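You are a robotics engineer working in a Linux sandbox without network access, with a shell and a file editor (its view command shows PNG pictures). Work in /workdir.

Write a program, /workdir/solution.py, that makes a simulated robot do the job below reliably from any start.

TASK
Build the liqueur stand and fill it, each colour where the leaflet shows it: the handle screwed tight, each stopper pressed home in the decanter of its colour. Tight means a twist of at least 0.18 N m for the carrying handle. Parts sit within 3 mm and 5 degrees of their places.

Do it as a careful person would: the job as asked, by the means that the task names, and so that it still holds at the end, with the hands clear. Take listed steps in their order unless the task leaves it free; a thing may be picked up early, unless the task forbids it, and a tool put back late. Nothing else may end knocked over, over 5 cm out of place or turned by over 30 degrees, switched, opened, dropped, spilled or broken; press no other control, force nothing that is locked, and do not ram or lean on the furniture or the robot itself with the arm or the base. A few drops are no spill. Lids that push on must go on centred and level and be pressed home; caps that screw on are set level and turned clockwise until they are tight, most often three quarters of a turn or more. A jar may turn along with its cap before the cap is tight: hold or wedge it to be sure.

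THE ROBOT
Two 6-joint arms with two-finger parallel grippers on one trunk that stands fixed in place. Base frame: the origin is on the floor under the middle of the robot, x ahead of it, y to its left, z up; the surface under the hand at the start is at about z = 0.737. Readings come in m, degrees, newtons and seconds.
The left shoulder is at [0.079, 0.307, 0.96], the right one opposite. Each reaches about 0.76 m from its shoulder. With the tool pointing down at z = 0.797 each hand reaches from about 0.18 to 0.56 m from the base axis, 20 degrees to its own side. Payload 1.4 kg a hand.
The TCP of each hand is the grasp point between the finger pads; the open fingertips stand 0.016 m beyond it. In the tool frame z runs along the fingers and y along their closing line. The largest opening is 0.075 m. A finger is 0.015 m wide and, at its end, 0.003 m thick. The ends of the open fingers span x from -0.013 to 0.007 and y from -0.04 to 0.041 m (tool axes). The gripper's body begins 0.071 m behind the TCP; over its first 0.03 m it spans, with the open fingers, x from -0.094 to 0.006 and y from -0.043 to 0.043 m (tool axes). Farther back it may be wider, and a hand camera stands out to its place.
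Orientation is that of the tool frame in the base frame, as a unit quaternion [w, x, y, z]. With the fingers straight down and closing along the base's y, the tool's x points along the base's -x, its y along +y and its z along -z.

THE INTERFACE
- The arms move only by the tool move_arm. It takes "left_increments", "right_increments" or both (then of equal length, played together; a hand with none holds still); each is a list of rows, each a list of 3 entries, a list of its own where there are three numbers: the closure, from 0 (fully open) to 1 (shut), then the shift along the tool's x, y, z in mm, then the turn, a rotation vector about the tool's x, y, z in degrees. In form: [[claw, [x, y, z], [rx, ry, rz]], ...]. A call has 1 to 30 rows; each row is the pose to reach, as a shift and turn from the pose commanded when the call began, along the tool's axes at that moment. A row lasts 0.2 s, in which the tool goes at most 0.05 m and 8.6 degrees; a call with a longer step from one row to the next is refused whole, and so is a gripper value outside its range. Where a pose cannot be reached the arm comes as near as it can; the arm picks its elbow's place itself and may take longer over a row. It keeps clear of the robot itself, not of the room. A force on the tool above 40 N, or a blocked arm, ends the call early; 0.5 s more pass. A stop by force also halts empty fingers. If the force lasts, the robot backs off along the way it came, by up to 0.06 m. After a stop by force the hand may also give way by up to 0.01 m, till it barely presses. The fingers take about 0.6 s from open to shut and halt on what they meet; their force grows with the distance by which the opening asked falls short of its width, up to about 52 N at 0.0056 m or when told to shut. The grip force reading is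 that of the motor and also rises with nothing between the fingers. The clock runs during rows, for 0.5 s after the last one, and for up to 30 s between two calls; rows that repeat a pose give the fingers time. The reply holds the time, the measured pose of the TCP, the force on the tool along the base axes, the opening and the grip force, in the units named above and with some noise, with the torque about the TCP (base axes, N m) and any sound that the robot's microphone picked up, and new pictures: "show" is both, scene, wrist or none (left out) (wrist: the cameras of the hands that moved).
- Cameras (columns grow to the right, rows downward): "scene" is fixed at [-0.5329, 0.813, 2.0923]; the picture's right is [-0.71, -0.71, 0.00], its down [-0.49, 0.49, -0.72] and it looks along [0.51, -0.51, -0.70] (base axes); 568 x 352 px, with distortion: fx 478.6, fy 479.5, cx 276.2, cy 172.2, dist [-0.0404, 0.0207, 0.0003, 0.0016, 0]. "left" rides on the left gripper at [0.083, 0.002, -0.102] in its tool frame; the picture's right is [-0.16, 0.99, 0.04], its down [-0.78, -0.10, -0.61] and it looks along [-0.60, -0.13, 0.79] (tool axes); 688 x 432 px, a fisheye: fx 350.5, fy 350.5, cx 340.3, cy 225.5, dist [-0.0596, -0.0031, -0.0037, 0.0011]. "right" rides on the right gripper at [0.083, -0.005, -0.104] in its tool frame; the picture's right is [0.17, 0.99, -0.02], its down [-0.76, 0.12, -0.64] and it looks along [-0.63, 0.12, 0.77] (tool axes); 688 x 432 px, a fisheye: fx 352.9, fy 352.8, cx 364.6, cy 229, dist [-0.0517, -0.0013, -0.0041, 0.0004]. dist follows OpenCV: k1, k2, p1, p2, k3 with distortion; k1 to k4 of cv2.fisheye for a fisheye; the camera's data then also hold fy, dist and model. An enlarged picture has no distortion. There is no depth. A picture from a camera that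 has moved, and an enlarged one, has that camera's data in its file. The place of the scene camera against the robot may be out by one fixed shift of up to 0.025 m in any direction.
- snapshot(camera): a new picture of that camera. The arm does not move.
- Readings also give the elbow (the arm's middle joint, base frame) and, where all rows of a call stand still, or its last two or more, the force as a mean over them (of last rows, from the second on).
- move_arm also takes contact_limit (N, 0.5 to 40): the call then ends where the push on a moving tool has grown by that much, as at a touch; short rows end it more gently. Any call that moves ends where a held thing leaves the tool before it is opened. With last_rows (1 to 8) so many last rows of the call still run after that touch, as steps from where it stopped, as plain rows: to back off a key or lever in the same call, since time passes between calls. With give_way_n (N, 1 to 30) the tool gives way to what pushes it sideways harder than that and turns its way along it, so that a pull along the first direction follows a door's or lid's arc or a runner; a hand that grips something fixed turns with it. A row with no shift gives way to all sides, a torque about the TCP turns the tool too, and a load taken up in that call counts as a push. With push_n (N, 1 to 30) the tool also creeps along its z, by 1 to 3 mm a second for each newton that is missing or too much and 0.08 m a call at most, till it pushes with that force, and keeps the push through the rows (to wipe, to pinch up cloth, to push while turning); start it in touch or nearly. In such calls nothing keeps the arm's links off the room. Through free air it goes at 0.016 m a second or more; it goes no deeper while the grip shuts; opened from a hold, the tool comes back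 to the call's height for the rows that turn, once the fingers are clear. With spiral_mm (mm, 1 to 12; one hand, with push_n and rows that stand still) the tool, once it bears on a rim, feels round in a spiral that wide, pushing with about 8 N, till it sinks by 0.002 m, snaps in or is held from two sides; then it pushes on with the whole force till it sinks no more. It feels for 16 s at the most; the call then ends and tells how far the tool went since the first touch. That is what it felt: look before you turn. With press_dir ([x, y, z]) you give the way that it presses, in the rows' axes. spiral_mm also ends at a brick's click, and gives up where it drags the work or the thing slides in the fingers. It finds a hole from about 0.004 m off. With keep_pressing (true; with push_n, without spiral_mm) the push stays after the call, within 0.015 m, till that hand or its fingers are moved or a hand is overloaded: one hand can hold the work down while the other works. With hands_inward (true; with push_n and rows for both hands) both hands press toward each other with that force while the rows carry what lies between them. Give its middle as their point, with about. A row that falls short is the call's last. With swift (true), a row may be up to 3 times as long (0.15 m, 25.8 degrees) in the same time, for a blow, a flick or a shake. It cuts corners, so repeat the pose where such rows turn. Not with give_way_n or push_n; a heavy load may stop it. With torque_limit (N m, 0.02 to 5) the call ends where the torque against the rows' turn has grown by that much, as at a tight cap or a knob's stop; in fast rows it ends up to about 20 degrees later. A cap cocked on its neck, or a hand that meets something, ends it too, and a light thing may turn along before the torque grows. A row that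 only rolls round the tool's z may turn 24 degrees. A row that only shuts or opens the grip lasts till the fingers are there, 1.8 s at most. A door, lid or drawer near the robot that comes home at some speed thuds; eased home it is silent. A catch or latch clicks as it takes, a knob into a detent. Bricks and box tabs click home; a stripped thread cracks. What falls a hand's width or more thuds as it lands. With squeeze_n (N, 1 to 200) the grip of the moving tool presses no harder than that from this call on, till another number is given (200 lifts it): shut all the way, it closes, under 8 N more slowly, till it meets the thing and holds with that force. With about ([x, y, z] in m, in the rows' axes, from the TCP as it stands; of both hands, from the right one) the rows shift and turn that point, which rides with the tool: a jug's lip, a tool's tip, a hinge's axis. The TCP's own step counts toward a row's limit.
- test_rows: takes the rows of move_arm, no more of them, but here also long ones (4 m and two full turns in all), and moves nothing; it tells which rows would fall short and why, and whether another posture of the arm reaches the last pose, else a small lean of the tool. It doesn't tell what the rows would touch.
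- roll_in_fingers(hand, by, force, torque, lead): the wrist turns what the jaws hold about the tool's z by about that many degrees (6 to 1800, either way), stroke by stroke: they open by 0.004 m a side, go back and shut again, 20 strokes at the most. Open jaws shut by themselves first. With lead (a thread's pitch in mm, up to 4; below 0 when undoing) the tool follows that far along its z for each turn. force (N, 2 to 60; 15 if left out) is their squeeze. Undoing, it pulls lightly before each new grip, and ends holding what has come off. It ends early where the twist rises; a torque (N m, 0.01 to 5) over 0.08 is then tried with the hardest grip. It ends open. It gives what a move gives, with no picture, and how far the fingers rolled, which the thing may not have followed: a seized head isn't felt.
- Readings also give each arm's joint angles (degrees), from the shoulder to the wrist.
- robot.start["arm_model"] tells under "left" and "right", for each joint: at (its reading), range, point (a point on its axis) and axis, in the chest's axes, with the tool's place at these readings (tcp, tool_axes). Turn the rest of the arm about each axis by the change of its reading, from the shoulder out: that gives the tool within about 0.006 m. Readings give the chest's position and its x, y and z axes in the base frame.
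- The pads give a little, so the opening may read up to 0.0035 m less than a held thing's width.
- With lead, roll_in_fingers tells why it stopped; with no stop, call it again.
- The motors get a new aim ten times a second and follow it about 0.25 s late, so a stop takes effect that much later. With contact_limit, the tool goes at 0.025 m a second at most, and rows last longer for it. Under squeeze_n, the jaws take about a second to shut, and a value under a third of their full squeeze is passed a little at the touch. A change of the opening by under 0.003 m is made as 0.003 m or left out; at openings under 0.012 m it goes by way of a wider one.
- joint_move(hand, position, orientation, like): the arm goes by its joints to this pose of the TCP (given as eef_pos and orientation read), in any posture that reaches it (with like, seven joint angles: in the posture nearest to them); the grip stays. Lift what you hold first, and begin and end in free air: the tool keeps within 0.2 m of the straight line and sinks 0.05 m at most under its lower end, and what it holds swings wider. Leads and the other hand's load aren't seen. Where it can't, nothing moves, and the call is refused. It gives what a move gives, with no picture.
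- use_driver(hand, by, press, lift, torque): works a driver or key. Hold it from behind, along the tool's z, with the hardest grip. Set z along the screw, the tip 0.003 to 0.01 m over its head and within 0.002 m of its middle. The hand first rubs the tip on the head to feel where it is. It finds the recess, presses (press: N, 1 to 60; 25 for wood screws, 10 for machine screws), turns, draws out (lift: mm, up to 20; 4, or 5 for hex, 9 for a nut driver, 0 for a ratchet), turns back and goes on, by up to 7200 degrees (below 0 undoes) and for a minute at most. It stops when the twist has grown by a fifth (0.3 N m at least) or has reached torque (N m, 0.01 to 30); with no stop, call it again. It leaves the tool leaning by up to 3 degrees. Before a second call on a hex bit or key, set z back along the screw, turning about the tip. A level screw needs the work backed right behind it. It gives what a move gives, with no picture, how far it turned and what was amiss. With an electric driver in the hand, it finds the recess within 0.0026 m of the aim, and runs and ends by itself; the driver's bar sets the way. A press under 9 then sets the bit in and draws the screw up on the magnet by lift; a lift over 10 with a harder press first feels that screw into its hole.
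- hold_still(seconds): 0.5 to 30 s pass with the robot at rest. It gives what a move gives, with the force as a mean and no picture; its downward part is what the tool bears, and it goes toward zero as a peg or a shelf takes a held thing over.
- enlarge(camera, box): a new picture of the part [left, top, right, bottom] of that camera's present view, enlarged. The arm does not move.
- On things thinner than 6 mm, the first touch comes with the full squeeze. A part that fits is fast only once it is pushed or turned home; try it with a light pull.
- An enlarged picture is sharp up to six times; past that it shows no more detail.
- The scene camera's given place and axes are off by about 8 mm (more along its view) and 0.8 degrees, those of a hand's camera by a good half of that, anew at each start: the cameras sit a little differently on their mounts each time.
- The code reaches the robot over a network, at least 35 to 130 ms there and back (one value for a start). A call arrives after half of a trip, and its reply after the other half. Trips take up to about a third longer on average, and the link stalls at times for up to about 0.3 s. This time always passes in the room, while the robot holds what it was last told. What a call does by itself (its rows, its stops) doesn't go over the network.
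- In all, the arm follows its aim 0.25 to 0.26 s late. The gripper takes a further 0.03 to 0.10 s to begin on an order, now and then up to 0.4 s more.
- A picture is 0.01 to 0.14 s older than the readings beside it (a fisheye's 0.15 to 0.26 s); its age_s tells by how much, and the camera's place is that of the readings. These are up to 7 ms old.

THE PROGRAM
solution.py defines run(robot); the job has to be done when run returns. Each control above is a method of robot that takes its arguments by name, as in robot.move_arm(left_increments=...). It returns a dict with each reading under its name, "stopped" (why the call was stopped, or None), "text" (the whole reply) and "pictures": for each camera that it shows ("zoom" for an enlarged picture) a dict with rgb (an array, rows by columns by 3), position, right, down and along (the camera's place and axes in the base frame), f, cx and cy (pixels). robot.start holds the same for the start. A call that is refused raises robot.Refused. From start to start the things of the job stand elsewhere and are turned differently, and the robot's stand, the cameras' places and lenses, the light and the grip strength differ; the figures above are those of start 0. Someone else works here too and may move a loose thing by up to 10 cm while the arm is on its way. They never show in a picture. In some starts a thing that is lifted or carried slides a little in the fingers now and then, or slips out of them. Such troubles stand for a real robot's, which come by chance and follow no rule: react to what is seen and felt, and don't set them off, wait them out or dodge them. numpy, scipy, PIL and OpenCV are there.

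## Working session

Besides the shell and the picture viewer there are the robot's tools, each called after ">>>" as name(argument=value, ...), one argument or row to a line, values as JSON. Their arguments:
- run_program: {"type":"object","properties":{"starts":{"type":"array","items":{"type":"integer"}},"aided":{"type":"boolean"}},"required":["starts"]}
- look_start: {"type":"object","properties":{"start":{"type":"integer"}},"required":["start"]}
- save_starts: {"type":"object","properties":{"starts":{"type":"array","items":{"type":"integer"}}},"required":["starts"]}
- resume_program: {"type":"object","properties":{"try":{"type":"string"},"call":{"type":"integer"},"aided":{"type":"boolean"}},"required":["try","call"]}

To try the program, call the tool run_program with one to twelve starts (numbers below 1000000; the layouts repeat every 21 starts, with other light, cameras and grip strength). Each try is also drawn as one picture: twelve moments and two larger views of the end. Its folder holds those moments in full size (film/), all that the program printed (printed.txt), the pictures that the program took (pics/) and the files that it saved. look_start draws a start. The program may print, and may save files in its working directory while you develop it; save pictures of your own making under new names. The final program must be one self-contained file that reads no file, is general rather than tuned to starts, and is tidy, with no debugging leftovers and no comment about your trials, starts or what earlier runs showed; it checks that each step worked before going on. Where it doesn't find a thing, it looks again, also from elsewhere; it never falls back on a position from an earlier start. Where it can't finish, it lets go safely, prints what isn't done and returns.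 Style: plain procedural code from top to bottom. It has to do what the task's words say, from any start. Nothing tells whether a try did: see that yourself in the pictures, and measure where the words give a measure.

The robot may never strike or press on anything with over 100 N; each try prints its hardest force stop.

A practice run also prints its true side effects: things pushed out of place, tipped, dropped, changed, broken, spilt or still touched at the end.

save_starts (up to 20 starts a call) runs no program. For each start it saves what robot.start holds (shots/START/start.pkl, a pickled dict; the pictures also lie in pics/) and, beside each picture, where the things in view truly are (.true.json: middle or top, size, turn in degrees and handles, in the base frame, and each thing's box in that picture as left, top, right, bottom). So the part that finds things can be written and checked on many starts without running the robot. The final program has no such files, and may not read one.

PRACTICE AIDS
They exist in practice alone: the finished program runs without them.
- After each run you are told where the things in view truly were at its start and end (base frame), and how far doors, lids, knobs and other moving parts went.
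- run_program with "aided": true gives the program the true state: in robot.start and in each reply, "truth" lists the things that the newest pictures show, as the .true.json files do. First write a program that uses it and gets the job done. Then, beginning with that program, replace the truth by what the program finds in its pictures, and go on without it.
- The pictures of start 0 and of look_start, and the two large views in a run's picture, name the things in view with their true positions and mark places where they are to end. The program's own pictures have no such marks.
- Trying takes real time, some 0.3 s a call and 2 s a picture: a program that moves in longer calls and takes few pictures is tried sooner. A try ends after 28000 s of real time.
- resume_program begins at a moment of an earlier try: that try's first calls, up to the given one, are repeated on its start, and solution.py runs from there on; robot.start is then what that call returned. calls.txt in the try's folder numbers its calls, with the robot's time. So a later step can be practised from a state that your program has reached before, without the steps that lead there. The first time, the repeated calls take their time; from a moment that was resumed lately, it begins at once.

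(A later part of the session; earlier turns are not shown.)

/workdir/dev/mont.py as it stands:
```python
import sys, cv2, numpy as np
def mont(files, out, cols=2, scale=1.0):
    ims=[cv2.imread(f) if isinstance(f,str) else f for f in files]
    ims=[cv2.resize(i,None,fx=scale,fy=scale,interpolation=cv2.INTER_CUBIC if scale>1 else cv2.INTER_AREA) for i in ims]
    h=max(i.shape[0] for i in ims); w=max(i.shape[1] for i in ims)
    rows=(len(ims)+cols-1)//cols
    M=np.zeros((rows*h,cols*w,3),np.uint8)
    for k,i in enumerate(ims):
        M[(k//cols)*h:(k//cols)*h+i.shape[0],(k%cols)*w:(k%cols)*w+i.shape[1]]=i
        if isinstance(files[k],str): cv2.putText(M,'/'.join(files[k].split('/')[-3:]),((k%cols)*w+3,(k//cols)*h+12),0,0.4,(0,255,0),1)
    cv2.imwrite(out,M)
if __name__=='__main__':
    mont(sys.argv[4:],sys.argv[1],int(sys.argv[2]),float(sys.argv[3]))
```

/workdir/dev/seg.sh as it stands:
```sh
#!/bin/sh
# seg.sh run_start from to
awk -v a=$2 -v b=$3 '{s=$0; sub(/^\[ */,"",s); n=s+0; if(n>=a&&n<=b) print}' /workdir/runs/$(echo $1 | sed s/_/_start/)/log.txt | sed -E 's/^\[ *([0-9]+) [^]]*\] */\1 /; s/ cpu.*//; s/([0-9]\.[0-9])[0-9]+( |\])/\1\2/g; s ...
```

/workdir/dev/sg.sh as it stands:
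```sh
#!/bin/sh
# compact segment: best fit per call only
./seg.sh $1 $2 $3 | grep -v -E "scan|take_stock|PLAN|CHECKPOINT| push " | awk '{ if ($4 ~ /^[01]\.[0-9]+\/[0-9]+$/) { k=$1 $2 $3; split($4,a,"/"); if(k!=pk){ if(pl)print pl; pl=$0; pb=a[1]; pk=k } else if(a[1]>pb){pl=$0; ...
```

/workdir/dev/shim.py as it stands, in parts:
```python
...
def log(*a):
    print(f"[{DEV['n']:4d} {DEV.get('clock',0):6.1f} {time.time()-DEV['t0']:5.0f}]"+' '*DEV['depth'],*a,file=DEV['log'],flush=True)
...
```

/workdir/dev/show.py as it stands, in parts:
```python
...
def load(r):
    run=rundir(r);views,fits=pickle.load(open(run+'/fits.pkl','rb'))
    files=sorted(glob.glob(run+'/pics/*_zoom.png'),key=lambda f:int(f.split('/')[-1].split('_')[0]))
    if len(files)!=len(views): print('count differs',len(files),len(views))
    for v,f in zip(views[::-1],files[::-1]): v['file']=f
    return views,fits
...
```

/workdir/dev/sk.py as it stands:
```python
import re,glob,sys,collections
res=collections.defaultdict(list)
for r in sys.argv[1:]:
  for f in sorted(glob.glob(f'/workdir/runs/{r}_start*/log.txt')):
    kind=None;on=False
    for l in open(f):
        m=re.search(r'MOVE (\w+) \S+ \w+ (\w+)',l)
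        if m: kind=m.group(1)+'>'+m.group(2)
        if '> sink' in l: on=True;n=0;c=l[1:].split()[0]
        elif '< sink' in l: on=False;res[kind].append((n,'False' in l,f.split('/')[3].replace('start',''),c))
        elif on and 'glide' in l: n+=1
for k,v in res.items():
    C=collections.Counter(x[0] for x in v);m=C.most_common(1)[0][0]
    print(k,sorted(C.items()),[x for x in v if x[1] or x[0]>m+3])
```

```bash
cd /workdir/dev; ./sg.sh 034_321 594 604 | cut -c1-200; echo; ./sg.sh 034_324 116 129 | cut -c1-200; python3 sk.py 034 | cut -c1-220 | tail -30
```

```text
594 sits_in decanter 0.71/271 d [1.3 0.5 -0.0] [-0.4 -0.0] foot [483.4 -113.4 22.8]
594 < sits_in True
594 < bring decanterpink
594 > press_home dictblue
594 > bring stopper dictblue
594 MOVE stopper 2.9 right decanter [378.0 -63.0 760.9] [0.2 0.3 -0.9] [-0.9 0.1 -0.1] grip [7.3 0. 26.1] 38
594 > pick dict
599 measure stopper 0.76/375 d [-0.2 -0.9 -1.3] [-8.9 -56.5 0.0] foot [383.2 -38.3 12.3]
599 < pick False
599 MOVE stopper 3.1 left decanter [375.9 -60.5 762.7] [0.3 -0.0 -0.9] [0.9 -0.1 0.3] grip [-11. 0. 23.0] 38
599 > pick dict

116 in_hand stopper 0.26/347 d [6.1 0.6 -1.1] [-53.8 16.7 -9.9] foot [686.6 -69.5 49.2]
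116 < pick True
116 > lead_in right dict
120 in_hand stopper 0.25/322 d [0.6 -4.3 -2.1] [12.3 55.7 -4.3] foot [467.6 -332.2 33.1]
121 glide r [-0.9 -0.1 -8.0] miss [-0.3 0.1 -0.1] Fz 0.4 w 23.5 
121 > sink right [473.9 -309.0 765.6] dict 0
122 glide r [0.3 0.0 -15.3] miss [0.5 -0.4 1.8] Fz 5.6 w 23.1 
122 < sink True
122 < lead_in True
124 glide r [2.7 -0.7 39.9] miss [-0.3 1.1 -2.4] Fz -1.2 w 40.1 
124 > sits_in right stopperblue dict
125 sits_in stopper 0.30/316 d [1.3 -0.6 -1.0] [19.1 53.9 -0.3] foot [465.3 -327.2 11.3]
125 > forget stopperblue
125 < forget None
125 < sits_in False
128 < fetch_early None
128 > bring pillar dict (dict,dict,dict)
128 MOVE pillar 1.1 right base [366.1 12.9 774.3] [0.3 0. -0.9] [-0. 1. 0.] grip [-3.0 0. 33.8] 28
128 > pick dict
pillar>base [(2, 36), (4, 2), (6, 1), (8, 1), (9, 1)] [(9, True, '034_317', '181'), (8, False, '034_325', '209'), (6, False, '034_332', '185')]
plate>table [(1, 2)] []
plate>base [(3, 9), (10, 1), (17, 1), (21, 1)] [(10, True, '034_325', '283'), (17, True, '034_325', '299'), (21, False, '034_325', '322')]
handle>plate [(2, 7), (4, 2), (8, 1)] [(8, False, '034_327', '308')]
glass>plate [(3, 57), (5, 2), (7, 1)] [(7, False, '034_329', '532')]
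decanter>plate [(3, 19), (5, 1)] []
stopper>decanter [(2, 20)] []
handle>table [(1, 1)] []
stopper>table [(1, 6)] []
decanter>table [(1, 1)] []
pillar>table [(1, 1)] []
glass>table [(1, 2)] []
```

```bash
cd /workdir/runs; for r in 034_start*; do echo "== $r: $(grep -c 'swing' $r/log.txt) swings; last gap $(grep ' gap ' $r/log.txt | tail -1 | awk '{print $(NF-5), $(NF-4)}'); snaps $(grep -c -i 'snap' $r/log.txt); sounds: $(grep -o -i 'heard[^/]*\|sound[^/]*' $r/log.txt | sort | uniq -c | tr '\n' ';' | cut -c1-200)"; grep 'swing' $r/log.txt | tail -1 | cut -c1-120; done
```

```text
== 034_start317: 26 swings; last gap -0.19 [; snaps 2; sounds:       2 heard: snap;
[ 459  720.6   967]    swing 0 [-9.7  2.  -1. ] [ 0.02 -0.03 -0.06] 0.0456
== 034_start319: 30 swings; last gap gap 0.12; snaps 2; sounds:       2 heard: snap;
[ 416  718.7  1094]    swing 0 [-13.2  -1.   -1. ] [-0.02 -0.05 -0.02] 0.0464
== 034_start321: 37 swings; last gap gap 0.03; snaps 2; sounds:       2 heard: snap;
[ 398  678.3   931]    swing 0 [-9.7 -0.5 -1. ] [-0.09 -0.03 -0.02] 0.0455
== 034_start324: 33 swings; last gap 0.01 [508.93; snaps 2; sounds:       2 heard: snap;
[ 393  696.1   929]    swing 0 [-9.8 -0.5 -0.7] [-0.02 -0.04 -0.05] 0.0459
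== 034_start325: 30 swings; last gap 0.08 [; snaps 1; sounds:       1 heard: snap;
[ 543  901.0  1310]    swing 0 [-8.3  1.  -1.2] [-0.04 -0.03 -0.04] 0.0462
== 034_start326: 18 swings; last gap -0.11 [481.04; snaps 2; sounds:       2 heard: snap;
[ 298  510.4   693]    swing 0 [5.5 0.7 0.5] [-0.07 -0.04 -0.04] 0.0459
== 034_start327: 34 swings; last gap 0.35 [531.86; snaps 2; sounds:       2 heard: snap;
[ 430  782.7   985]    swing 0 [-6.3  9.1 -1. ] [-0.06  0.01 -0.05] 0.046
== 034_start329: 32 swings; last gap 0.46 [; snaps 2; sounds:       2 heard: snap;
[ 372  642.1  1070]    swing 0 [-10.3   0.7  -1.1] [-0.08 -0.01 -0.06] 0.046
== 034_start332: 34 swings; last gap gap -0.69; snaps 2; sounds:       2 heard: snap;
[ 462  713.3   988]    swing 0 [-7.4  7.8 -0.1] [-0.04  0.   -0.09] 0.0462
== 034_start335: 30 swings; last gap gap 0.17; snaps 2; sounds:       2 heard: snap;
[ 341  621.5   813]    swing 0 [7.3 2.4 0.1] [-0.03  0.02 -0.07] 0.0458
```

```bash
cd /workdir/dev; awk '$2>=778 && $2<=873' ../runs/034_start325/log.txt | grep -E 'push|sits_in|REPLY|sink|glide' | cut -c1-190 | awk 'NR<=75'
```

```text
[ 782 1231.2  1744]      glide r [  2.93  -0.19 -18.16] miss [ 0.79  0.52 -0.02] [ 0.    0.08 -0.08] F [-0.3  0.3  1.3] [-0.03  0.04  0.01] w 23.1 
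[ 784 1232.8  1748]      glide r [-3.28 -1.39 -1.07] miss [ 0.28 -0.38 -1.97] [-0.18  0.32 -0.12] F [ 1.7  1.5 -1.8] [-0.04  0.03 -0.02] w 23.1 
[ 785 1232.8  1749]    > sink right [ 530.32 -100.84  891.07] dictblue 4
[ 786 1235.1  1753]       glide r [-0.44  1.19 -8.81] miss [ 0.9  -0.35  0.61] [ 0.38 -0.27  0.1 ] F [-0.7 -0.6  0.9] [-0.01 -0.03  0.  ] w 23.1 
[ 787 1236.7  1757]       glide r [ -0.73   0.42 -10.17] miss [2.36 0.29 3.  ] [ 0.75 -0.84 -0.02] F [-1.   0.   2.1] [0.02 0.   0.01] w 23.1 
[ 787 1236.7  1757]    < sink True cpu 0.0
[ 789 1239.8  1760]     glide r [-0.01 -0.22 40.  ] miss [ 0.46 -0.62 -0.63] [-0.08  0.01 -0.08] F [ 0.9  0.1 -1.8] [ 0.03 -0.03 -0.03] w 39.1 
[ 789 1239.8  1760]   > sits_in right stopperblue dictblue
[ 790 1239.8  1761]      fit sits_in stopper 0.89/255 d [ 2.89 -0.7   1.77] axis [-1.49 -0.03 57.28] foot [ 538.54 -101.43  132.1 ]
[ 790 1239.8  1761]      fit sits_in stopper 0.68/256 d [ 2.4  -0.17  1.75] axis [-1.44  0.04 57.28] foot [ 538.04 -100.93  132.08]
[ 790 1239.8  1761]      fit sits_in stopper 0.55/226 d [-3.17 -0.76  0.29] axis [-0.21  0.06 57.3 ] foot [ 532.02 -101.52  130.62]
[ 790 1239.8  1761]      fit sits_in stopper 0.89/255 d [ 0.63 -0.97  0.67] axis [-1.5  -0.02 57.28] foot [ 538.55 -101.43  132.1 ]
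[ 790 1239.8  1761]      fit sits_in stopper 0.66/256 d [ 0.35 -0.45  0.67] axis [-1.51  0.04 57.28] foot [ 538.26 -100.94  132.1 ]
[ 790 1239.8  1761]      fit sits_in stopper 0.64/248 d [ 0.81 -1.23  0.71] axis [-1.67  0.02 57.27] foot [ 538.79 -101.7   132.15]
[ 790 1239.8  1761]   < sits_in True cpu 0.3
[ 797 1251.2  1774]    glide r [ 1.95 -0.78  0.78] miss [1.85 0.45 1.13] [ 0.31 -0.53 -0.07] F [-4.4 -1.  -1.9] [ 0.01 -0.03 -0.03] w 39.1 
[ 798 1252.9  1775]    glide r [ -1.84  -0.46 -37.13] miss [-0.41 -1.1  -1.42] [-0.02  0.24 -0.13] F [4.8 2.4 0.8] [-0.05  0.01 -0.02] w 39.1 
[ 800 1254.5  1777]    glide r [ 0.54  1.02 -2.04] miss [-0.74 -0.86  0.06] [0.19 0.16 0.01] F [4.9 2.9 0.4] [-0.06  0.02  0.06] w 39.1 
[ 801 1256.3  1780]  > push_down right
[ 802 1257.4  1783]     push [ 536.29 -102.45  894.34] [-22.16   0.04] [ 0.  -0.7  0.4 -1.4 -0.1  0.1] [6.  2.7 6.7] [-0.02  0.02 -0.01]
[ 803 1258.4  1785]     push [ 536.22 -102.62  893.53] [-22.05  -0.  ] [ 0.  -0.9  0.2 -2.  -0.  -0.1] [4.  2.8 9.2] [-0.01  0.09  0.  ]
[ 804 1259.4  1788]     push [ 536.16 -102.92  892.72] [-21.85  -0.05] [-0.1 -1.  -0.3 -2.3  0.1 -0.1] [ 2.8  1.3 13. ] [ 0.07  0.05 -0.03]
[ 805 1260.5  1790]     push [ 535.98 -102.8   891.81] [-21.77   0.01] [-0.1 -1.2 -0.4 -3.   0.2 -0.1] [-4.3 -2.3 12. ] [ 0.   -0.09 -0.05]
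[ 806 1261.6  1793]     push [ 535.43 -102.85  891.01] [-21.61   0.06] [-0.  -1.4 -0.6 -3.6 -0.   0. ] [-3.6 -1.7 15.7] [ 0.   -0.09  0.01]
[ 807 1262.6  1795]   REPLY {} right joints allow a turn about the tool's z of: [120.0, -120.0] / heard: snap
[ 807 1262.6  1795]     push [ 534.79 -103.46  889.38] [-21.19   0.02] [-0.1 -1.3 -1.1 -3.8  0.1 -0. ] [ 0.   0.5 19.8] [ 0.07 -0.1  -0.02]
[ 808 1264.2  1798]     push [ 536.94 -102.34  894.32] [-21.97  -0.  ] [ 0.   0.1 -0.2  0.1  0.1 -0.1] [3.8 1.6 0.9] [0.   0.01 0.  ]
[ 808 1264.2  1798]  < push_down True cpu 0.0
[ 810 1266.9  1800]    glide r [ 0.01 -0.01 40.  ] miss [-0.23  0.    0.13] [ 0.01 -0.12  0.05] F [-5.8 -2.3 -1.1] [ 0.03 -0.02 -0.02] w 39.1 
[ 810 1266.9  1800]  > sits_in right stopperblue dictblue
[ 811 1266.9  1801]     fit sits_in stopper 0.86/259 d [ 1.9  -0.93  0.45] axis [ 0.07  0.07 57.3 ] foot [ 536.99 -101.69  130.78]
[ 811 1266.9  1801]     fit sits_in stopper 0.49/251 d [ 4.74 -0.19 -2.09] axis [-0.51  1.37 57.28] foot [ 540.04 -101.42  128.25]
[ 811 1266.9  1801]     fit sits_in stopper 0.64/252 d [ 2.12 -0.96 -0.01] axis [ 0.72  0.76 57.29] foot [ 536.98 -101.97  130.32]
[ 811 1266.9  1801]     fit sits_in stopper 0.86/258 d [-0.34 -0.25 -1.46] axis [ 0.1   0.07 57.3 ] foot [ 536.98 -101.69  130.78]
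[ 811 1266.9  1801]     fit sits_in stopper 0.50/242 d [ 2.47  0.42 -3.91] axis [-0.66  1.48 57.27] foot [ 540.06 -101.53  128.34]
[ 811 1266.9  1801]     fit sits_in stopper 0.66/252 d [ 0.06 -0.2  -2.03] axis [ 0.55  0.69 57.29] foot [ 537.21 -101.87  130.22]
[ 811 1266.9  1801]  < sits_in True cpu 0.4
[ 817 1280.3  1814]      glide l [-2.03  1.72  1.02] miss [ 0.43  0.02 -0.6 ] [ 0.14  0.1  -0.03] F [ 4.8 -3.5 -0.1] [0.01 0.03 0.  ] w 39.1 
[ 818 1281.9  1815]      glide l [ -0.48  -0.02 -35.4 ] miss [0.23 1.28 1.01] [ 0.04 -0.3   0.02] F [ 0.6 -0.9  1.1] [-0.02  0.04  0.04] w 39.1 
[ 820 1283.6  1818]      glide l [-0.33 -1.7  -5.59] miss [1.43 0.9  0.28] [-0.05 -0.3   0.06] F [-5.9  2.8  0.5] [0.01 0.   0.  ] w 39.1 
[ 821 1284.8  1818]      glide l [-1.43 -0.9  -0.28] miss [ 1.29  0.75 -0.12] [-0.05 -0.3   0.07] F [-5.4  2.7  0.5] [-0.02  0.02 -0.02] w 39.1 
[ 823 1288.2  1822]      glide l [-0.19 -0.   40.  ] miss [ 0.83  0.56 -2.18] [0.09 0.16 0.13] F [-0.3 -0.6 -1.2] [ 0.   -0.01  0.03] w 24.8 
[ 830 1298.5  1836]      glide l [  0.81  -2.88 -15.52] miss [ 1.04 -0.38 -0.46] [0.23 0.12 0.06] F [-3.2  4.4  1.3] [ 0.01  0.03 -0.03] w 24.8 
[ 832 1306.7  1851]      glide l [-2.82  0.25 -0.27] miss [ 1.17  0.33 -2.43] [ 0.24 -0.17 -0.06] F [ 2.9 -4.6 -1.5] [0.03 0.01 0.01] w 24.8 
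[ 833 1307.9  1852]      glide l [-1.17 -0.33  2.43] miss [ 0.42 -0.27 -2.32] [ 0.15 -0.23 -0.15] F [ 0.6  0.1 -1.6] [ 0.01  0.01 -0.06] w 24.8 
[ 834 1309.1  1854]      glide l [-0.42  0.27  2.32] miss [ 0.5   0.02 -0.61] [ 0.09 -0.23 -0.09] F [ 2.6 -3.8 -2.7] [0. 0. 0.] w 24.8 
[ 837 1317.3  1870]      glide l [-0.4  -1.69  2.12] miss [1.33 0.43 0.46] [-0.   -0.24 -0.06] F [-1.1  2.3 -1.9] [-0.05 -0.02  0.  ] w 24.8 
[ 839 1319.2  1873]      glide l [-2.17  0.04 -1.45] miss [ 1.02 -0.22  0.76] [-0.13 -0.24 -0.16] F [ 1.2 -1.5  0.1] [ 0.01  0.02 -0.05] w 24.8 
[ 839 1319.2  1873]    > sink left [ 484.23 -202.41  887.76] dictpink 4
[ 840 1321.0  1875]       glide l [ -1.13   0.4  -12.26] miss [-0.09 -0.51  1.25] [ 0.02 -0.19 -0.07] F [-0.4  1.7  0.8] [0.05 0.02 0.  ] w 24.8 
[ 841 1322.7  1878]       glide l [  0.14   0.42 -10.81] miss [-0.28  0.26  2.85] [-0.17 -0.31 -0.05] F [-1.4  2.3  1.3] [ 0.03 -0.01 -0.05] w 24.8 
[ 841 1322.7  1878]    < sink True cpu 0.0
[ 843 1325.5  1881]     glide l [ 0.1   0.27 40.  ] miss [-0.86  0.49 -0.28] [-0.35 -0.11 -0.03] F [ 0.2 -0.3 -1.6] [ 0.01  0.   -0.01] w 38.9 
[ 843 1325.5  1881]   > sits_in left stopperpink dictpink
[ 844 1325.5  1882]      fit sits_in stopper 0.88/208 d [1.16 0.8  2.08] axis [-0.14  0.07 57.3 ] foot [ 488.86 -205.68  132.98]
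[ 844 1325.5  1882]      fit sits_in stopper 0.45/180 d [-1.48  1.8   0.29] axis [ 1.9  -0.18 57.26] foot [ 485.48 -204.59  131.2 ]
[ 844 1325.5  1882]      fit sits_in stopper 0.39/203 d [1.92 0.85 2.47] axis [-1.04 -0.01 57.29] foot [ 489.94 -205.59  133.38]
[ 844 1325.5  1882]      fit sits_in stopper 0.88/208 d [1.5  0.45 1.2 ] axis [-0.16  0.09 57.3 ] foot [ 488.88 -205.69  132.99]
[ 844 1325.5  1882]      fit sits_in stopper 0.47/180 d [-1.11  1.47 -0.57] axis [ 1.79 -0.07 57.27] foot [ 485.56 -204.62  131.23]
[ 844 1325.5  1882]      fit sits_in stopper 0.41/203 d [2.31 0.48 1.62] axis [-1.1  -0.03 57.29] foot [ 490.03 -205.63  133.41]
[ 844 1325.5  1882]   < sits_in True cpu 0.3
[ 850 1339.4  1894]    glide r [ 2.85 -1.19  2.93] miss [0.21 1.76 0.37] [0.31 0.02 0.17] F [-4.3 -0.7 -1.3] [0.04 0.02 0.  ] w 39.1 
[ 851 1341.0  1895]    glide r [ -0.21  -1.75 -36.37] miss [-0.29  1.36  0.48] [0.29 0.13 0.12] F [-0.4  0.6  2.1] [0.04 0.01 0.  ] w 39.1 
[ 853 1342.7  1897]    glide r [ 0.03 -0.64 -4.8 ] miss [-0.47  0.45 -0.41] [0.24 0.33 0.18] F [-1.7 -1.5  0.2] [0.03 0.01 0.01] w 39.1 
[ 854 1344.4  1899]  > push_down right
[ 855 1345.4  1902]     push [ 488.26 -205.21  892.32] [-14.66  -0.03] [ 0.1 -0.2 -0.1 -0.4 -0.   0. ] [3.8 0.1 5. ] [0.09 0.03 0.01]
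[ 856 1346.5  1905]     push [ 488.37 -205.3   891.31] [-14.45  -0.06] [ 0.  -0.1 -0.5 -0.4  0.   0.1] [-5.7 -2.1  4.8] [ 0.14 -0.15  0.05]
[ 857 1347.5  1907]     push [ 487.96 -205.32  891.02] [-14.56  -0.05] [ 0.1 -0.6 -0.3 -0.9  0.   0. ] [ 5.2 -0.6 11.1] [0.18 0.01 0.02]
[ 858 1348.5  1910]     push [ 487.73 -205.4   890.58] [-14.11  -0.1 ] [ 0.1 -0.4 -1.1 -0.5 -0.  -0. ] [-3.8 -1.9 11. ] [ 0.21 -0.17 -0.03]
[ 859 1349.6  1913]     push [ 487.47 -205.47  890.2 ] [-14.32  -0.08] [ 0.  -0.9 -0.7 -1.2 -0.1 -0. ] [ 3.5  1.2 16.4] [-0.04  0.01 -0.02]
[ 860 1350.6  1916]     push [ 487.13 -205.37  889.5 ] [-14.32  -0.09] [ 0.2 -1.2 -0.6 -1.6 -0.1 -0. ] [-1.8 -1.4 16.6] [ 0.06 -0.1   0.06]
[ 861 1351.6  1918]     push [ 487.18 -205.64  889.21] [-14.35  -0.11] [ 0.  -1.5 -0.7 -1.9  0.1 -0.1] [ 0.8  0.1 19.9] [ 0.07 -0.05  0.  ]
[ 862 1352.7  1921]     push [ 485.93 -205.77  887.69] [-13.97  -0.17] [ 0.2 -1.6 -0.8 -2.  -0.1 -0. ] [-1.6 -0.6 21.9] [ 0.18 -0.18  0.04]
[ 863 1353.7  1923]     push [ 485.3  -206.15  886.76] [-13.55  -0.24] [ 0.  -1.5 -1.2 -1.7 -0.  -0. ] [ 0.4  0.8 25.7] [ 0.08 -0.05 -0.03]
[ 864 1354.8  1926]     push [ 484.84 -206.25  884.95] [-13.31  -0.26] [ 0.  -1.5 -1.3 -2.  -0.1 -0.1] [ 1.1  0.2 26.5] [ 0.04 -0.13 -0.04]
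```

```bash
cd /workdir/dev; ./sg.sh 034_324 106 116 | cut -c1-200; python3 show.py a 3 0.6 '034_324:n in (111,113,114,116,120,125)'
```

```text
106 < read_plan dict
106 > find_front base
106 < find_front True
106 have base None [509.4 -67.0 773.0] up 0
106 have decanter pink [601.4 -249.6 797.2] up 0.79
106 have glass blue [693.8 -253.7 768.1] up 0.81
106 have stopper blue [667.1 -55.4 752.0] lying 0.79
106 have pillar brass [372.9 -77.7 763.8] up 0.84
106 have pillar brass [470.3 102.1 764.0] up 0.86
106 have plate wood [642.3 209.6 764.4] up 0.93
106 have rack wood [427.4 244.4 752.3] up 0.96
106 have glass pink [303.7 61.7 755.0] lying 0.6
106 have stopper pink [346.5 356.9 752.9] lying 0.77
106 have pillar brass [509.6 239.9 763.6] up 0.81
106 have rest None [642.3 209.6 751.3] up 0
106 have decanter blue [682.6 -535.4 797.7] up 0.78
106 have glass blue [472.7 -386.4 767.6] up 0.93
106 have glass pink [568.0 -347.1 767.4] up 0.93
106 have glass pink [447.6 -453.9 767.6] up 0.8
106 have glass blue [372.1 -274.5 767.6] up 0.92
106 have glass pink [695.3 -398.8 768.3] up 0.89
106 have handle brass [531.5 -420.3 755.2] lying 0.83
106 have glass pink [247.1 -431.1 755.2] lying 0.53
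106 have pillar brass [369.1 12.9 763.9] up 0.83
106 have leaflet None [853.5 -66.7 887.2] up 0
106 {(-58, 56): 'pink', (0, 56): 'pink', (58, 56): 'pink', (-58, -56): 'blue', (0, -56): 'blue', (58, -56): 'blue', (-55
106 > handy_pose base
106 < handy_pose [509.4 -67.0 740.3]
106 > fetch_early base [509.4 -67.0 740.3]
106 MOVE stopper 3.7 right table [663.7 -58.1 763.9] [0.7 0.0 -0.7] [0.2 0.9 0.3] grip [4.0 11.8 21.1] 40
106 > pick dict
109 measure stopper 0.87/393 d [-0.4 0.8 -0.0] [-49.3 29.0 -0.0] foot [683.5 -64.5 11.7]
110 glide r [1.6 0.7 -1.0] miss [0.1 0.6 -0.0] Fz 1. w 40.1 
111 glide r [3.4 11.5 -33.6] miss [-0.9 -0.8 0.9] Fz 1.3 w 40.1 
112 measure stopper 0.79/538 d [-1.0 2. -0.0] [-49.4 28.8 -0.] foot [682.5 -62.5 11.6]
113 glide r [0.2 4.1 -4.7] miss [0.0 -0.1 0.8] Fz 1.3 w 40.1 
115 glide r [-4.1 -13.7 37.3] miss [0.0 2.9 -1.8] Fz -3. w 23.5 
116 in_hand stopper 0.26/347 d [6.1 0.6 -1.1] [-53.8 16.7 -9.9] foot [686.6 -69.5 49.2]
116 < pick True
116 > lead_in right dict
3
```

View /workdir/v/a.png

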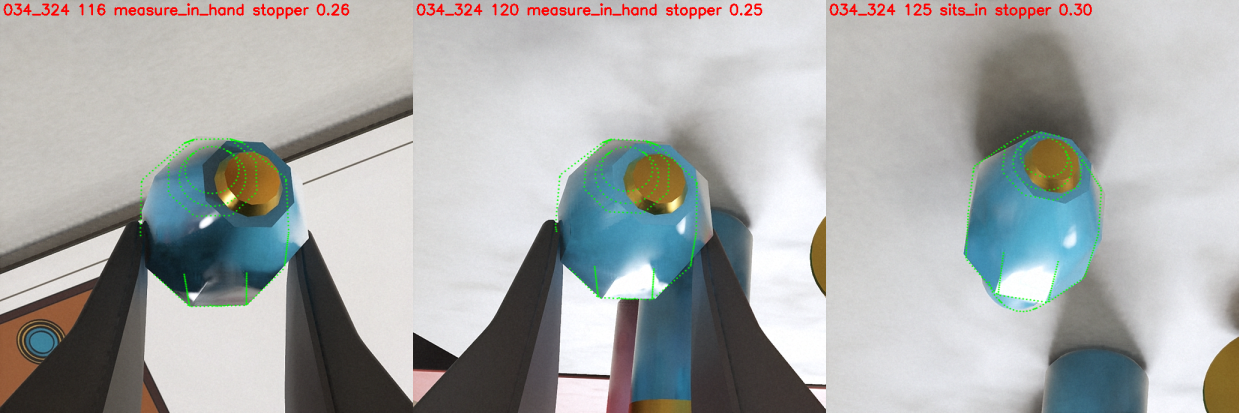

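```bash
cd /workdir/dev; awk '$2>=865 && $2<=873' ../runs/034_start325/log.txt | grep -E 'push|sits_in|REPLY|sink|glide' | cut -c1-170 | head -14; cd ../runs; for r in 029* 030* 031* 032* 033*; do [ -f $r/log.txt ] && echo -n "$r:$(grep -c 'heard: snap' $r/log.txt)/$(grep -c '> push_down' $r/log.txt) "; done
```

```text
[ 865 1355.8  1929]     push [ 484.09 -206.49  882.46] [-13.31  -0.26] [-0.  -1.9 -0.8 -2.8 -0.1 -0.1] [ 2.   0.7 27.9] [ 0.   -0.07 -0.05]
[ 866 1356.8  1932]     push [ 483.84 -206.46  882.24] [-12.98  -0.3 ] [ 0.  -1.8 -1.4 -2.5 -0.  -0. ] [ 2.5  0.  30.4] [ 0.09 -0.2   0.01]
[ 867 1357.8  1934]     push [ 483.04 -206.77  881.03] [-12.83  -0.41] [ 0.2 -2.  -1.3 -2.8 -0.3  0.1] [-3.4 -2.3 32.9] [ 0.12 -0.36  0.19]
[ 868 1359.5  1938]     push [ 488.47 -206.13  892.22] [-14.68  -0.19] [-0.1  0.1  0.1 -0.1  0.  -0. ] [-3.4 -0.7  0.6] [-0.01  0.02  0.  ]
[ 868 1359.5  1938]  < push_down True cpu 0.1
[ 870 1362.2  1941]    glide r [-0.01  0.11 40.  ] miss [ 1.21  0.19 -2.45] [-0.06  0.24  0.03] F [ 0.1  0.  -1.9] [-0.02  0.03  0.  ] w 39.0 
[ 870 1362.2  1941]  > sits_in right stopperpink dictpink
[ 871 1362.2  1941]     fit sits_in stopper 0.88/290 d [0.63 1.21 1.6 ] axis [-0.1   0.07 57.3 ] foot [ 488.32 -205.27  132.5 ]
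[ 871 1362.2  1942]     fit sits_in stopper 0.88/290 d [0.63 1.22 1.59] axis [-0.09  0.03 57.3 ] foot [ 488.31 -205.24  132.49]
[ 871 1362.2  1942]     fit sits_in stopper 0.88/290 d [0.63 1.21 1.59] axis [-0.09  0.06 57.3 ] foot [ 488.31 -205.26  132.49]
[ 871 1362.2  1942]     fit sits_in stopper 0.88/290 d [-0.89  0.18  0.92] axis [-0.09  0.05 57.3 ] foot [ 488.32 -205.26  132.49]
[ 871 1362.2  1942]     fit sits_in stopper 0.88/290 d [-0.9   0.19  0.92] axis [-0.09  0.03 57.3 ] foot [ 488.31 -205.24  132.49]
[ 871 1362.2  1942]     fit sits_in stopper 0.88/290 d [-0.89  0.18  0.91] axis [-0.09  0.07 57.3 ] foot [ 488.32 -205.27  132.48]
[ 871 1362.2  1942]  < sits_in True cpu 0.4
029_start152:2/2 029_start153:1/2 029_start156:2/2 029_start159:1/2 029_start162:0/0 029_start165:2/2 029_start167:2/2 029_start184:1/1 030_start170:2/2 030_start172:2/2 030_start178:0/0 030_start182:1/2 030_start183:2/2 030_start185:0/0 030_start187:2/2 030_start205:0/0 031_start174:2/2 031_start193:2/2 031_start199:2/2 031_start203:2/2 031_start204:2/2 031_start206:2/2 031_start208:1/2 031_start226:0/0 032_start210:2/2 032_start211:0/0 032_start213:2/2 032_start217:2/2 032_start220:2/2 032_start225:1/2 032_start229:2/2 032_start247:0/0 033_start215:2/2 033_start218:2/2 033_start221:2/2 033_start223:1/2 033_start224:2/2 033_start228:2/2 033_start232:2/2 033_start268:1/2 
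```

```bash
cd /workdir/dev; cat > ns.py <<'E'
import re,glob,sys,pickle,os
import numpy as np
for d in sorted(glob.glob('../runs/0*')):
    if not os.path.exists(d+'/log.txt') or int(d.split('/')[-1][:3])<int(sys.argv[1]): continue
    L=open(d+'/log.txt').read().split('\n')
    idx=[i for i,l in enumerate(L) if '> push_down' in l]
    def best(lines):
        b=None
        for l in lines:
            m=re.search(r'fit (sits_in|measure) stopper ([\d.]+)/.*foot \[(.*)\]',l)
            if m and (b is None or float(m[2])>b[0]): b=(float(m[2]),float(m[3].split()[2]))
        return b
    for i in idx:
        j=next(k for k in range(i,len(L)) if '< push_down' in L[k])
        snap=any('snap' in l for l in L[i:j])
        P=[re.findall(r'\[([^\]]*)\]',l) for l in L[i:j] if ' push [' in l]
        if not P: continue
        z=[float(p[1].split()[2]) for p in P];F=[float(p[4].split()[2]) for p in P]
        k=next((k for k in range(j,len(L)) if '< sits_in' in L[k]),len(L))
        after=best(L[j:k])
        b=[k for k in range(i) if '> sits_in' in L[k]]
        before=best(L[b[-1]:b[-1]+12]) if b else None
        if not snap or len(sys.argv)>2:
            print(d[8:],L[i][1:5],'snap' if snap else 'NONE',before,after,' '.join(f'{f:.0f}:{z[0]-x:.1f}' for f,x in zip(F,z)))
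E
python3 ns.py 20; echo; python3 ns.py 33 all | cut -c1-170
```

```text
027_start149  680 NONE (0.68, 134.8) (0.79, 133.92) -0:0.0 -0:0.2 -0:1.1 -0:1.6 -0:2.0 0:2.8 0:3.6 0:5.3 -0:5.9 -0:8.0 -0:11.1 0:11.6 0:-1.4
027_start151  722 NONE (0.83, 124.88) (0.86, 123.08) -0:0.0 0:0.9 0:2.1 -0:3.4 -0:5.0 -0:7.5 -0:8.4 -0:11.1 -0:14.8 -0:16.6 0:17.5 0:18.7 0:-1.7
027_start157  681 NONE (0.76, 131.1) (0.9, 131.69) -0:0.0 -0:0.9 -0:1.5 0:2.4 0:2.8 0:3.8 -0:6.0 -0:7.3 -0:10.3 0:11.9 -0:12.6 0:13.4 -0:-0.7
029_start153  638 NONE (0.85, 127.32) (0.86, 127.35) -0:0.0 -0:0.4 0:1.2 -0:1.8 0:2.3 0:2.8 0:3.9 0:5.4 0:6.6 0:8.9 0:10.5 0:11.4 0:-1.2
029_start159  616 NONE (0.72, 126.25) (0.8, 126.98) -0:0.0 0:0.9 0:2.1 0:2.2 -0:3.8 0:4.9 -0:6.8 -0:8.8 0:12.6 -0:13.5 0:14.2 0:-0.8
030_start182  651 NONE (0.79, 134.93) (0.85, 136.27) 8:0.0 5:1.5 11:2.2 11:3.4 15:4.6 18:6.2 23:8.0 22:8.9 25:12.1 27:14.9 26:16.3 30:17.4 32:18.5 0:-1.2
031_start208  828 NONE (0.83, 131.88) (0.89, 132.24) 4:0.0 10:0.7 12:1.4 16:1.8 14:2.4 19:2.9 22:4.3 24:5.7 27:7.6 25:10.2 28:11.2 33:11.8 -0:-0.7
032_start225  707 NONE (0.87, 123.36) (0.87, 123.85) 6:0.0 2:0.7 8:2.2 12:3.0 15:3.5 19:5.0 20:6.3 21:7.4 26:9.6 27:12.0 29:14.1 32:14.7 1:-1.9
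033_start223  612 NONE (0.86, 137.66) (0.89, 138.07) 6:0.0 7:0.5 12:0.8 14:1.2 14:2.1 19:2.6 21:3.2 22:4.7 24:5.7 25:8.1 26:9.2 28:10.4 36:11.3 -0:-0.4
033_start268  810 NONE (0.86, 130.29) (0.86, 130.46) 2:0.0 10:0.1 9:1.1 15:1.8 16:2.4 18:3.0 21:4.4 24:5.8 24:8.4 24:10.2 26:11.4 32:12.1 -0:-1.2
034_start325  854 NONE (0.88, 132.98) (0.88, 132.5) 5:0.0 5:1.0 11:1.3 11:1.7 16:2.1 17:2.8 20:3.1 22:4.6 26:5.6 26:7.4 28:9.9 30:10.1 33:11.3 1:0.1

033_start215  666 snap (0.75, 122.05) (0.79, 119.48) 4:0.0 7:1.1 12:2.6 2:-0.9
033_start215  711 snap (0.85, 118.44) (0.86, 120.04) 1:0.0 6:0.9 11:1.7 14:3.2 -1:-0.2
033_start218  667 snap (0.87, 130.25) (0.86, 129.24) 1:0.0 6:0.7 12:1.2 17:2.3 17:2.9 21:4.6 2:-0.2
033_start218  722 snap (0.91, 130.46) (0.91, 129.63) 2:0.0 8:0.2 9:0.9 12:2.3 1:0.3
033_start221  556 snap (0.8, 126.82) (0.78, 126.49) 1:0.0 5:0.5 9:1.0 15:1.5 15:1.8 19:3.5 -0:-0.0
033_start221  620 snap (0.89, 127.34) (0.89, 126.0) 8:0.0 7:0.4 13:1.0 14:1.2 19:1.5 19:3.0 0:0.3
033_start223  612 NONE (0.86, 137.66) (0.89, 138.07) 6:0.0 7:0.5 12:0.8 14:1.2 14:2.1 19:2.6 21:3.2 22:4.7 24:5.7 25:8.1 26:9.2 28:10.4 36:11.3 -0:-0.4
033_start223  663 snap (0.86, 137.55) (0.85, 136.03) 7:0.0 6:0.9 8:1.5 15:2.1 13:3.0 18:4.3 -0:-0.1
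033_start224  642 snap (0.85, 134.11) (0.85, 132.88) 7:0.0 9:0.9 10:2.9 -0:-0.3
033_start224  704 snap (0.9, 135.14) (0.85, 133.25) 8:0.0 8:0.4 9:1.1 12:1.6 14:2.8 0:-0.6
033_start228  599 snap (0.85, 127.06) (0.85, 125.58) 7:0.0 10:1.1 12:1.5 15:2.1 18:3.0 18:3.9 21:5.2 1:0.7
033_start228  646 snap (0.86, 126.93) (0.88, 126.2) 4:0.0 8:0.3 11:1.0 13:1.9 0:0.2
033_start232  669 snap (0.85, 131.62) (0.8, 130.05) 6:0.0 7:1.9 11:3.3 1:-0.3
033_start232  731 snap (0.83, 131.4) (0.84, 130.37) 7:0.0 6:1.1 12:2.6 3:-0.8
033_start268  810 NONE (0.86, 130.29) (0.86, 130.46) 2:0.0 10:0.1 9:1.1 15:1.8 16:2.4 18:3.0 21:4.4 24:5.8 24:8.4 24:10.2 26:11.4 32:12.1 -0:-1.2
033_start268  859 snap (0.87, 130.65) (0.86, 129.38) 6:0.0 9:1.0 11:1.4 12:2.0 17:3.1 18:4.3 -1:-0.5
034_start317  693 snap (0.87, 134.6) (0.79, 132.48) 5:0.0 9:1.2 6:2.7 1:0.2
034_start317  737 snap (0.89, 133.54) (0.87, 132.66) 6:0.0 8:0.4 12:1.0 10:2.3 -0:-0.1
034_start319  655 snap (0.83, 123.74) (0.79, 122.46) 2:0.0 5:0.9 8:2.1 12:3.5 15:4.5 19:6.5 22:8.2 23:10.6 22:14.2 28:16.3 27:16.9 32:19.0 -3:-1.5
034_start319  711 snap (0.83, 123.19) (0.81, 123.11) 3:0.0 4:0.6 9:1.5 12:2.3 15:3.9 0:0.0
034_start321  639 snap (0.7, 127.1) (0.86, 127.06) 2:0.0 6:1.0 11:1.2 12:2.8 1:-1.2
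034_start321  682 snap (0.84, 127.52) (0.85, 126.93) 6:0.0 11:0.6 9:1.0 15:2.3 -0:0.3
034_start324  634 snap (0.74, 124.31) (0.87, 123.37) 2:0.0 10:0.6 12:1.2 14:1.7 15:3.1 1:-0.2
034_start324  678 snap (0.87, 124.38) (0.88, 123.66) 6:0.0 8:0.9 8:2.0 12:2.5 15:4.1 0:0.1
034_start325  801 snap (0.89, 132.1) (0.86, 130.78) 7:0.0 9:0.8 13:1.6 12:2.5 16:3.3 20:5.0 1:0.0
034_start325  854 NONE (0.88, 132.98) (0.88, 132.5) 5:0.0 5:1.0 11:1.3 11:1.7 16:2.1 17:2.8 20:3.1 22:4.6 26:5.6 26:7.4 28:9.9 30:10.1 33:11.3 1:0.1
034_start326  558 snap (0.89, 127.24) (0.89, 126.18) 3:0.0 9:0.6 10:0.9 14:2.1 16:2.6 18:3.3 22:3.8 22:5.5 26:6.8 -0:-0.7
034_start326  606 snap (0.9, 127.57) (0.92, 126.78) 8:0.0 9:0.2 9:1.4 -0:0.4
034_start327  671 snap (0.8, 126.6) (0.79, 124.46) 3:0.0 9:0.7 8:2.2 -1:-0.4
034_start327  711 snap (0.68, 126.66) (0.85, 125.44) 0:0.0 9:0.5 8:1.9 -0:-0.6
034_start329  627 snap (0.87, 133.2) (0.86, 133.57) 3:0.0 9:0.7 12:1.7 12:3.4 15:5.1 -0:-0.9
034_start329  694 snap (0.86, 134.71) (0.85, 132.6) 6:0.0 7:0.5 13:1.1 15:1.9 17:3.0 2:-0.5
034_start332  717 snap (0.82, 119.28) (0.81, 118.61) 3:0.0 11:1.2 10:2.8 15:4.0 18:5.7 19:8.2 22:10.4 -1:-1.2
034_start332  784 snap (0.91, 119.95) (0.87, 119.04) 3:0.0 8:0.9 9:2.3 13:4.0 16:5.5 1:-0.8
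034_start335  596 snap (0.81, 120.34) (0.83, 119.22) 5:0.0 6:1.0 7:1.4 11:2.1 15:2.9 18:3.4 21:5.2 0:-0.0
034_start335  658 snap (0.92, 119.25) (0.83, 119.23) 6:0.0 5:1.0 12:1.5 12:2.3 17:2.7 21:3.5 21:6.0 -0:-0.5
```

```bash
cd /workdir/dev; ls ../runs/034_start325/*.pkl | tail -8; tail -3 ../runs/034_start325/calls.txt | cut -c1-150; cat x8.py | head -20; python3 - <<'E'
import json
t=json.load(open([__import__('glob').glob('/workdir/shots/0/pics/*scene*.true.json')][0][0]))
t=t if isinstance(t,list) else t.get('things',t)
for x in t:
    if 'stopper' in x['name'] or 'decanter' in x['name']: print(x)
E
```

```text
../runs/034_start325/ck_713.pkl
../runs/034_start325/ck_741.pkl
../runs/034_start325/ck_765.pkl
../runs/034_start325/ck_811.pkl
../runs/034_start325/ck_872.pkl
../runs/034_start325/ck_92.pkl
../runs/034_start325/fits.pkl
../runs/034_start325/truth.pkl
871 1362.3 s enlarge
872 1365.7 s move_arm
873 1365.8 s snapshot
def main(robot):
    restore(robot,'/workdir/runs/016_start13/ck_722.pkl');take_readings(robot.start)
    h='right';arms[h]['opening']=0.03
    for tilt,roll in [(55,0),(80,0),(70,35),(70,-35),(75,90)]:
        p=np.array([.62,-.4,world['table']]);x,y,_=to_local(SHOULDER[h],p)
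        T=pose(p,about(2,np.arctan2(y,x))@about(1,np.pi-tilt*DEG)@about(2,roll*DEG))
        T=shifted(T,-UP*over_table(placed_balls(T,hand_balls(h,.03))))
        if travel(h,joints_for(h,shifted(T,UP*.02))):
            settle(h,shifted(T,UP*.01),2*MM)
            for z in range(0,50,4):
                if glide(h,shifted(T,-UP*z*MM),.1) or tool_pose(h)[2,3]-T[2,3]+z*MM>5*MM: break
            N=tool_pose(h);C=N@camera_mount(h);B=placed_balls(N,hand_balls(h,.03))
            print(tilt,roll,z,'lens height',round((C[2,3]-world['table'])*1000,1),'down in cam',-C[2,:3],'ball',round(over_table(B[-1:])*1000,1),'rest',round(over_table(B[:-1])*1000,1),arms[h]['force'])
            rise(h)
{'name': 'opaline decanter', 'centre': [0.699, -0.434, 0.796], 'size': [0.052, 0.052, 0.117], 'yaw': 141.0, 'tilt': 0, 'foot_top_z': [0.737, 0.855], 'box': [274, 93, 285, 119]}
{'name': 'opaline decanter', 'centre': [0.598, -0.034, 0.796], 'size': [0.052, 0.052, 0.117], 'yaw': 175.0, 'tilt': 0, 'foot_top_z': [0.737, 0.855], 'box': [220, 146, 233, 159]}
{'name': 'stopper', 'centre': [0.283, 0.41, 0.75], 'size': [0.025, 0.025, 0.038], 'yaw': -74.0, 'tilt': 90, 'foot_top_z': [0.737, 0.762], 'box': [182, 276, 192, 288]}
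```

```bash
cd /workdir/dev; ls ../runs/034_start325/pics | tail -4; python3 - <<'E'
import glob,cv2,numpy as np
from mont import mont
fs=sorted(glob.glob('../runs/034_start325/pics/*zoom*.png'))
print(fs[-5:],len(fs))
E
cat mont.py; cat show.py
```

```text
929_zoom.json
929_zoom.png
932_scene.json
932_scene.png
['../runs/034_start325/pics/902_zoom.png', '../runs/034_start325/pics/906_zoom.png', '../runs/034_start325/pics/907_zoom.png', '../runs/034_start325/pics/910_zoom.png', '../runs/034_start325/pics/929_zoom.png'] 268
import sys, cv2, numpy as np
def mont(files, out, cols=2, scale=1.0):
    ims=[cv2.imread(f) if isinstance(f,str) else f for f in files]
    ims=[cv2.resize(i,None,fx=scale,fy=scale,interpolation=cv2.INTER_CUBIC if scale>1 else cv2.INTER_AREA) for i in ims]
    h=max(i.shape[0] for i in ims); w=max(i.shape[1] for i in ims)
    rows=(len(ims)+cols-1)//cols
    M=np.zeros((rows*h,cols*w,3),np.uint8)
    for k,i in enumerate(ims):
        M[(k//cols)*h:(k//cols)*h+i.shape[0],(k%cols)*w:(k%cols)*w+i.shape[1]]=i
        if isinstance(files[k],str): cv2.putText(M,'/'.join(files[k].split('/')[-3:]),((k%cols)*w+3,(k//cols)*h+12),0,0.4,(0,255,0),1)
    cv2.imwrite(out,M)
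if __name__=='__main__':
    mont(sys.argv[4:],sys.argv[1],int(sys.argv[2]),float(sys.argv[3]))
# usage: show.py out cols scale run:filter ... ; filter = python expr over n,kind,by,match
import sys,pickle,cv2,glob,numpy as np
from mont import mont
def rundir(r): return '/workdir/runs/'+r.replace('_','_start') if 'start' not in r else r
def load(r):
    run=rundir(r);views,fits=pickle.load(open(run+'/fits.pkl','rb'))
    files=sorted(glob.glob(run+'/pics/*_zoom.png'),key=lambda f:int(f.split('/')[-1].split('_')[0]))
    if len(files)!=len(views): print('count differs',len(files),len(views))
    for v,f in zip(views[::-1],files[::-1]): v['file']=f
    return views,fits
if __name__=='__main__':
  ims=[]
  for a in sys.argv[4:]:
    r,ex=a.split(':',1);views,fits=load(r)
    for v in views:
        F=[f for f in fits if f['n']==v['n']];f=max(F,key=lambda f:f['match']) if F else dict(n=v['n'],kind='',by=v['by'],match=0,pix=[])
        if eval(ex,{},f):
            im=cv2.imread(v.get('file',''))
            if im is None: continue
            for u in f['pix']: cv2.circle(im,(int(round(u[0]*8)),int(round(u[1]*8))),6,(0,255,0),-1,cv2.LINE_AA,3)
            cv2.putText(im,f"{r} {v['n']} {f['by']} {f['kind']} {f['match']:.2f}",(5,24),0,.8,(0,0,255),2);ims.append(im)
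  print(len(ims));mont(ims[:40],'/workdir/v/'+sys.argv[1]+'.png',int(sys.argv[2]),float(sys.argv[3]))
```

```bash
cd /workdir/dev; cat > raw.py <<'E'
import sys,cv2
from show import load
from mont import mont
ims=[]
for a in sys.argv[3:]:
    r,ns=a.split(':');views,_=load(r)
    for v in views:
        if str(v['n']) in ns.split(','):
            im=cv2.imread(v['file']);cv2.putText(im,f"{r} {v['n']} {v['by']}",(5,24),0,.8,(0,0,255),2);ims.append(im)
mont(ims,'/workdir/v/a.png',int(sys.argv[1]),float(sys.argv[2]))
E
python3 raw.py 3 0.75 034_325:790,799,811,844,852,871
```

```text
(no output)
```

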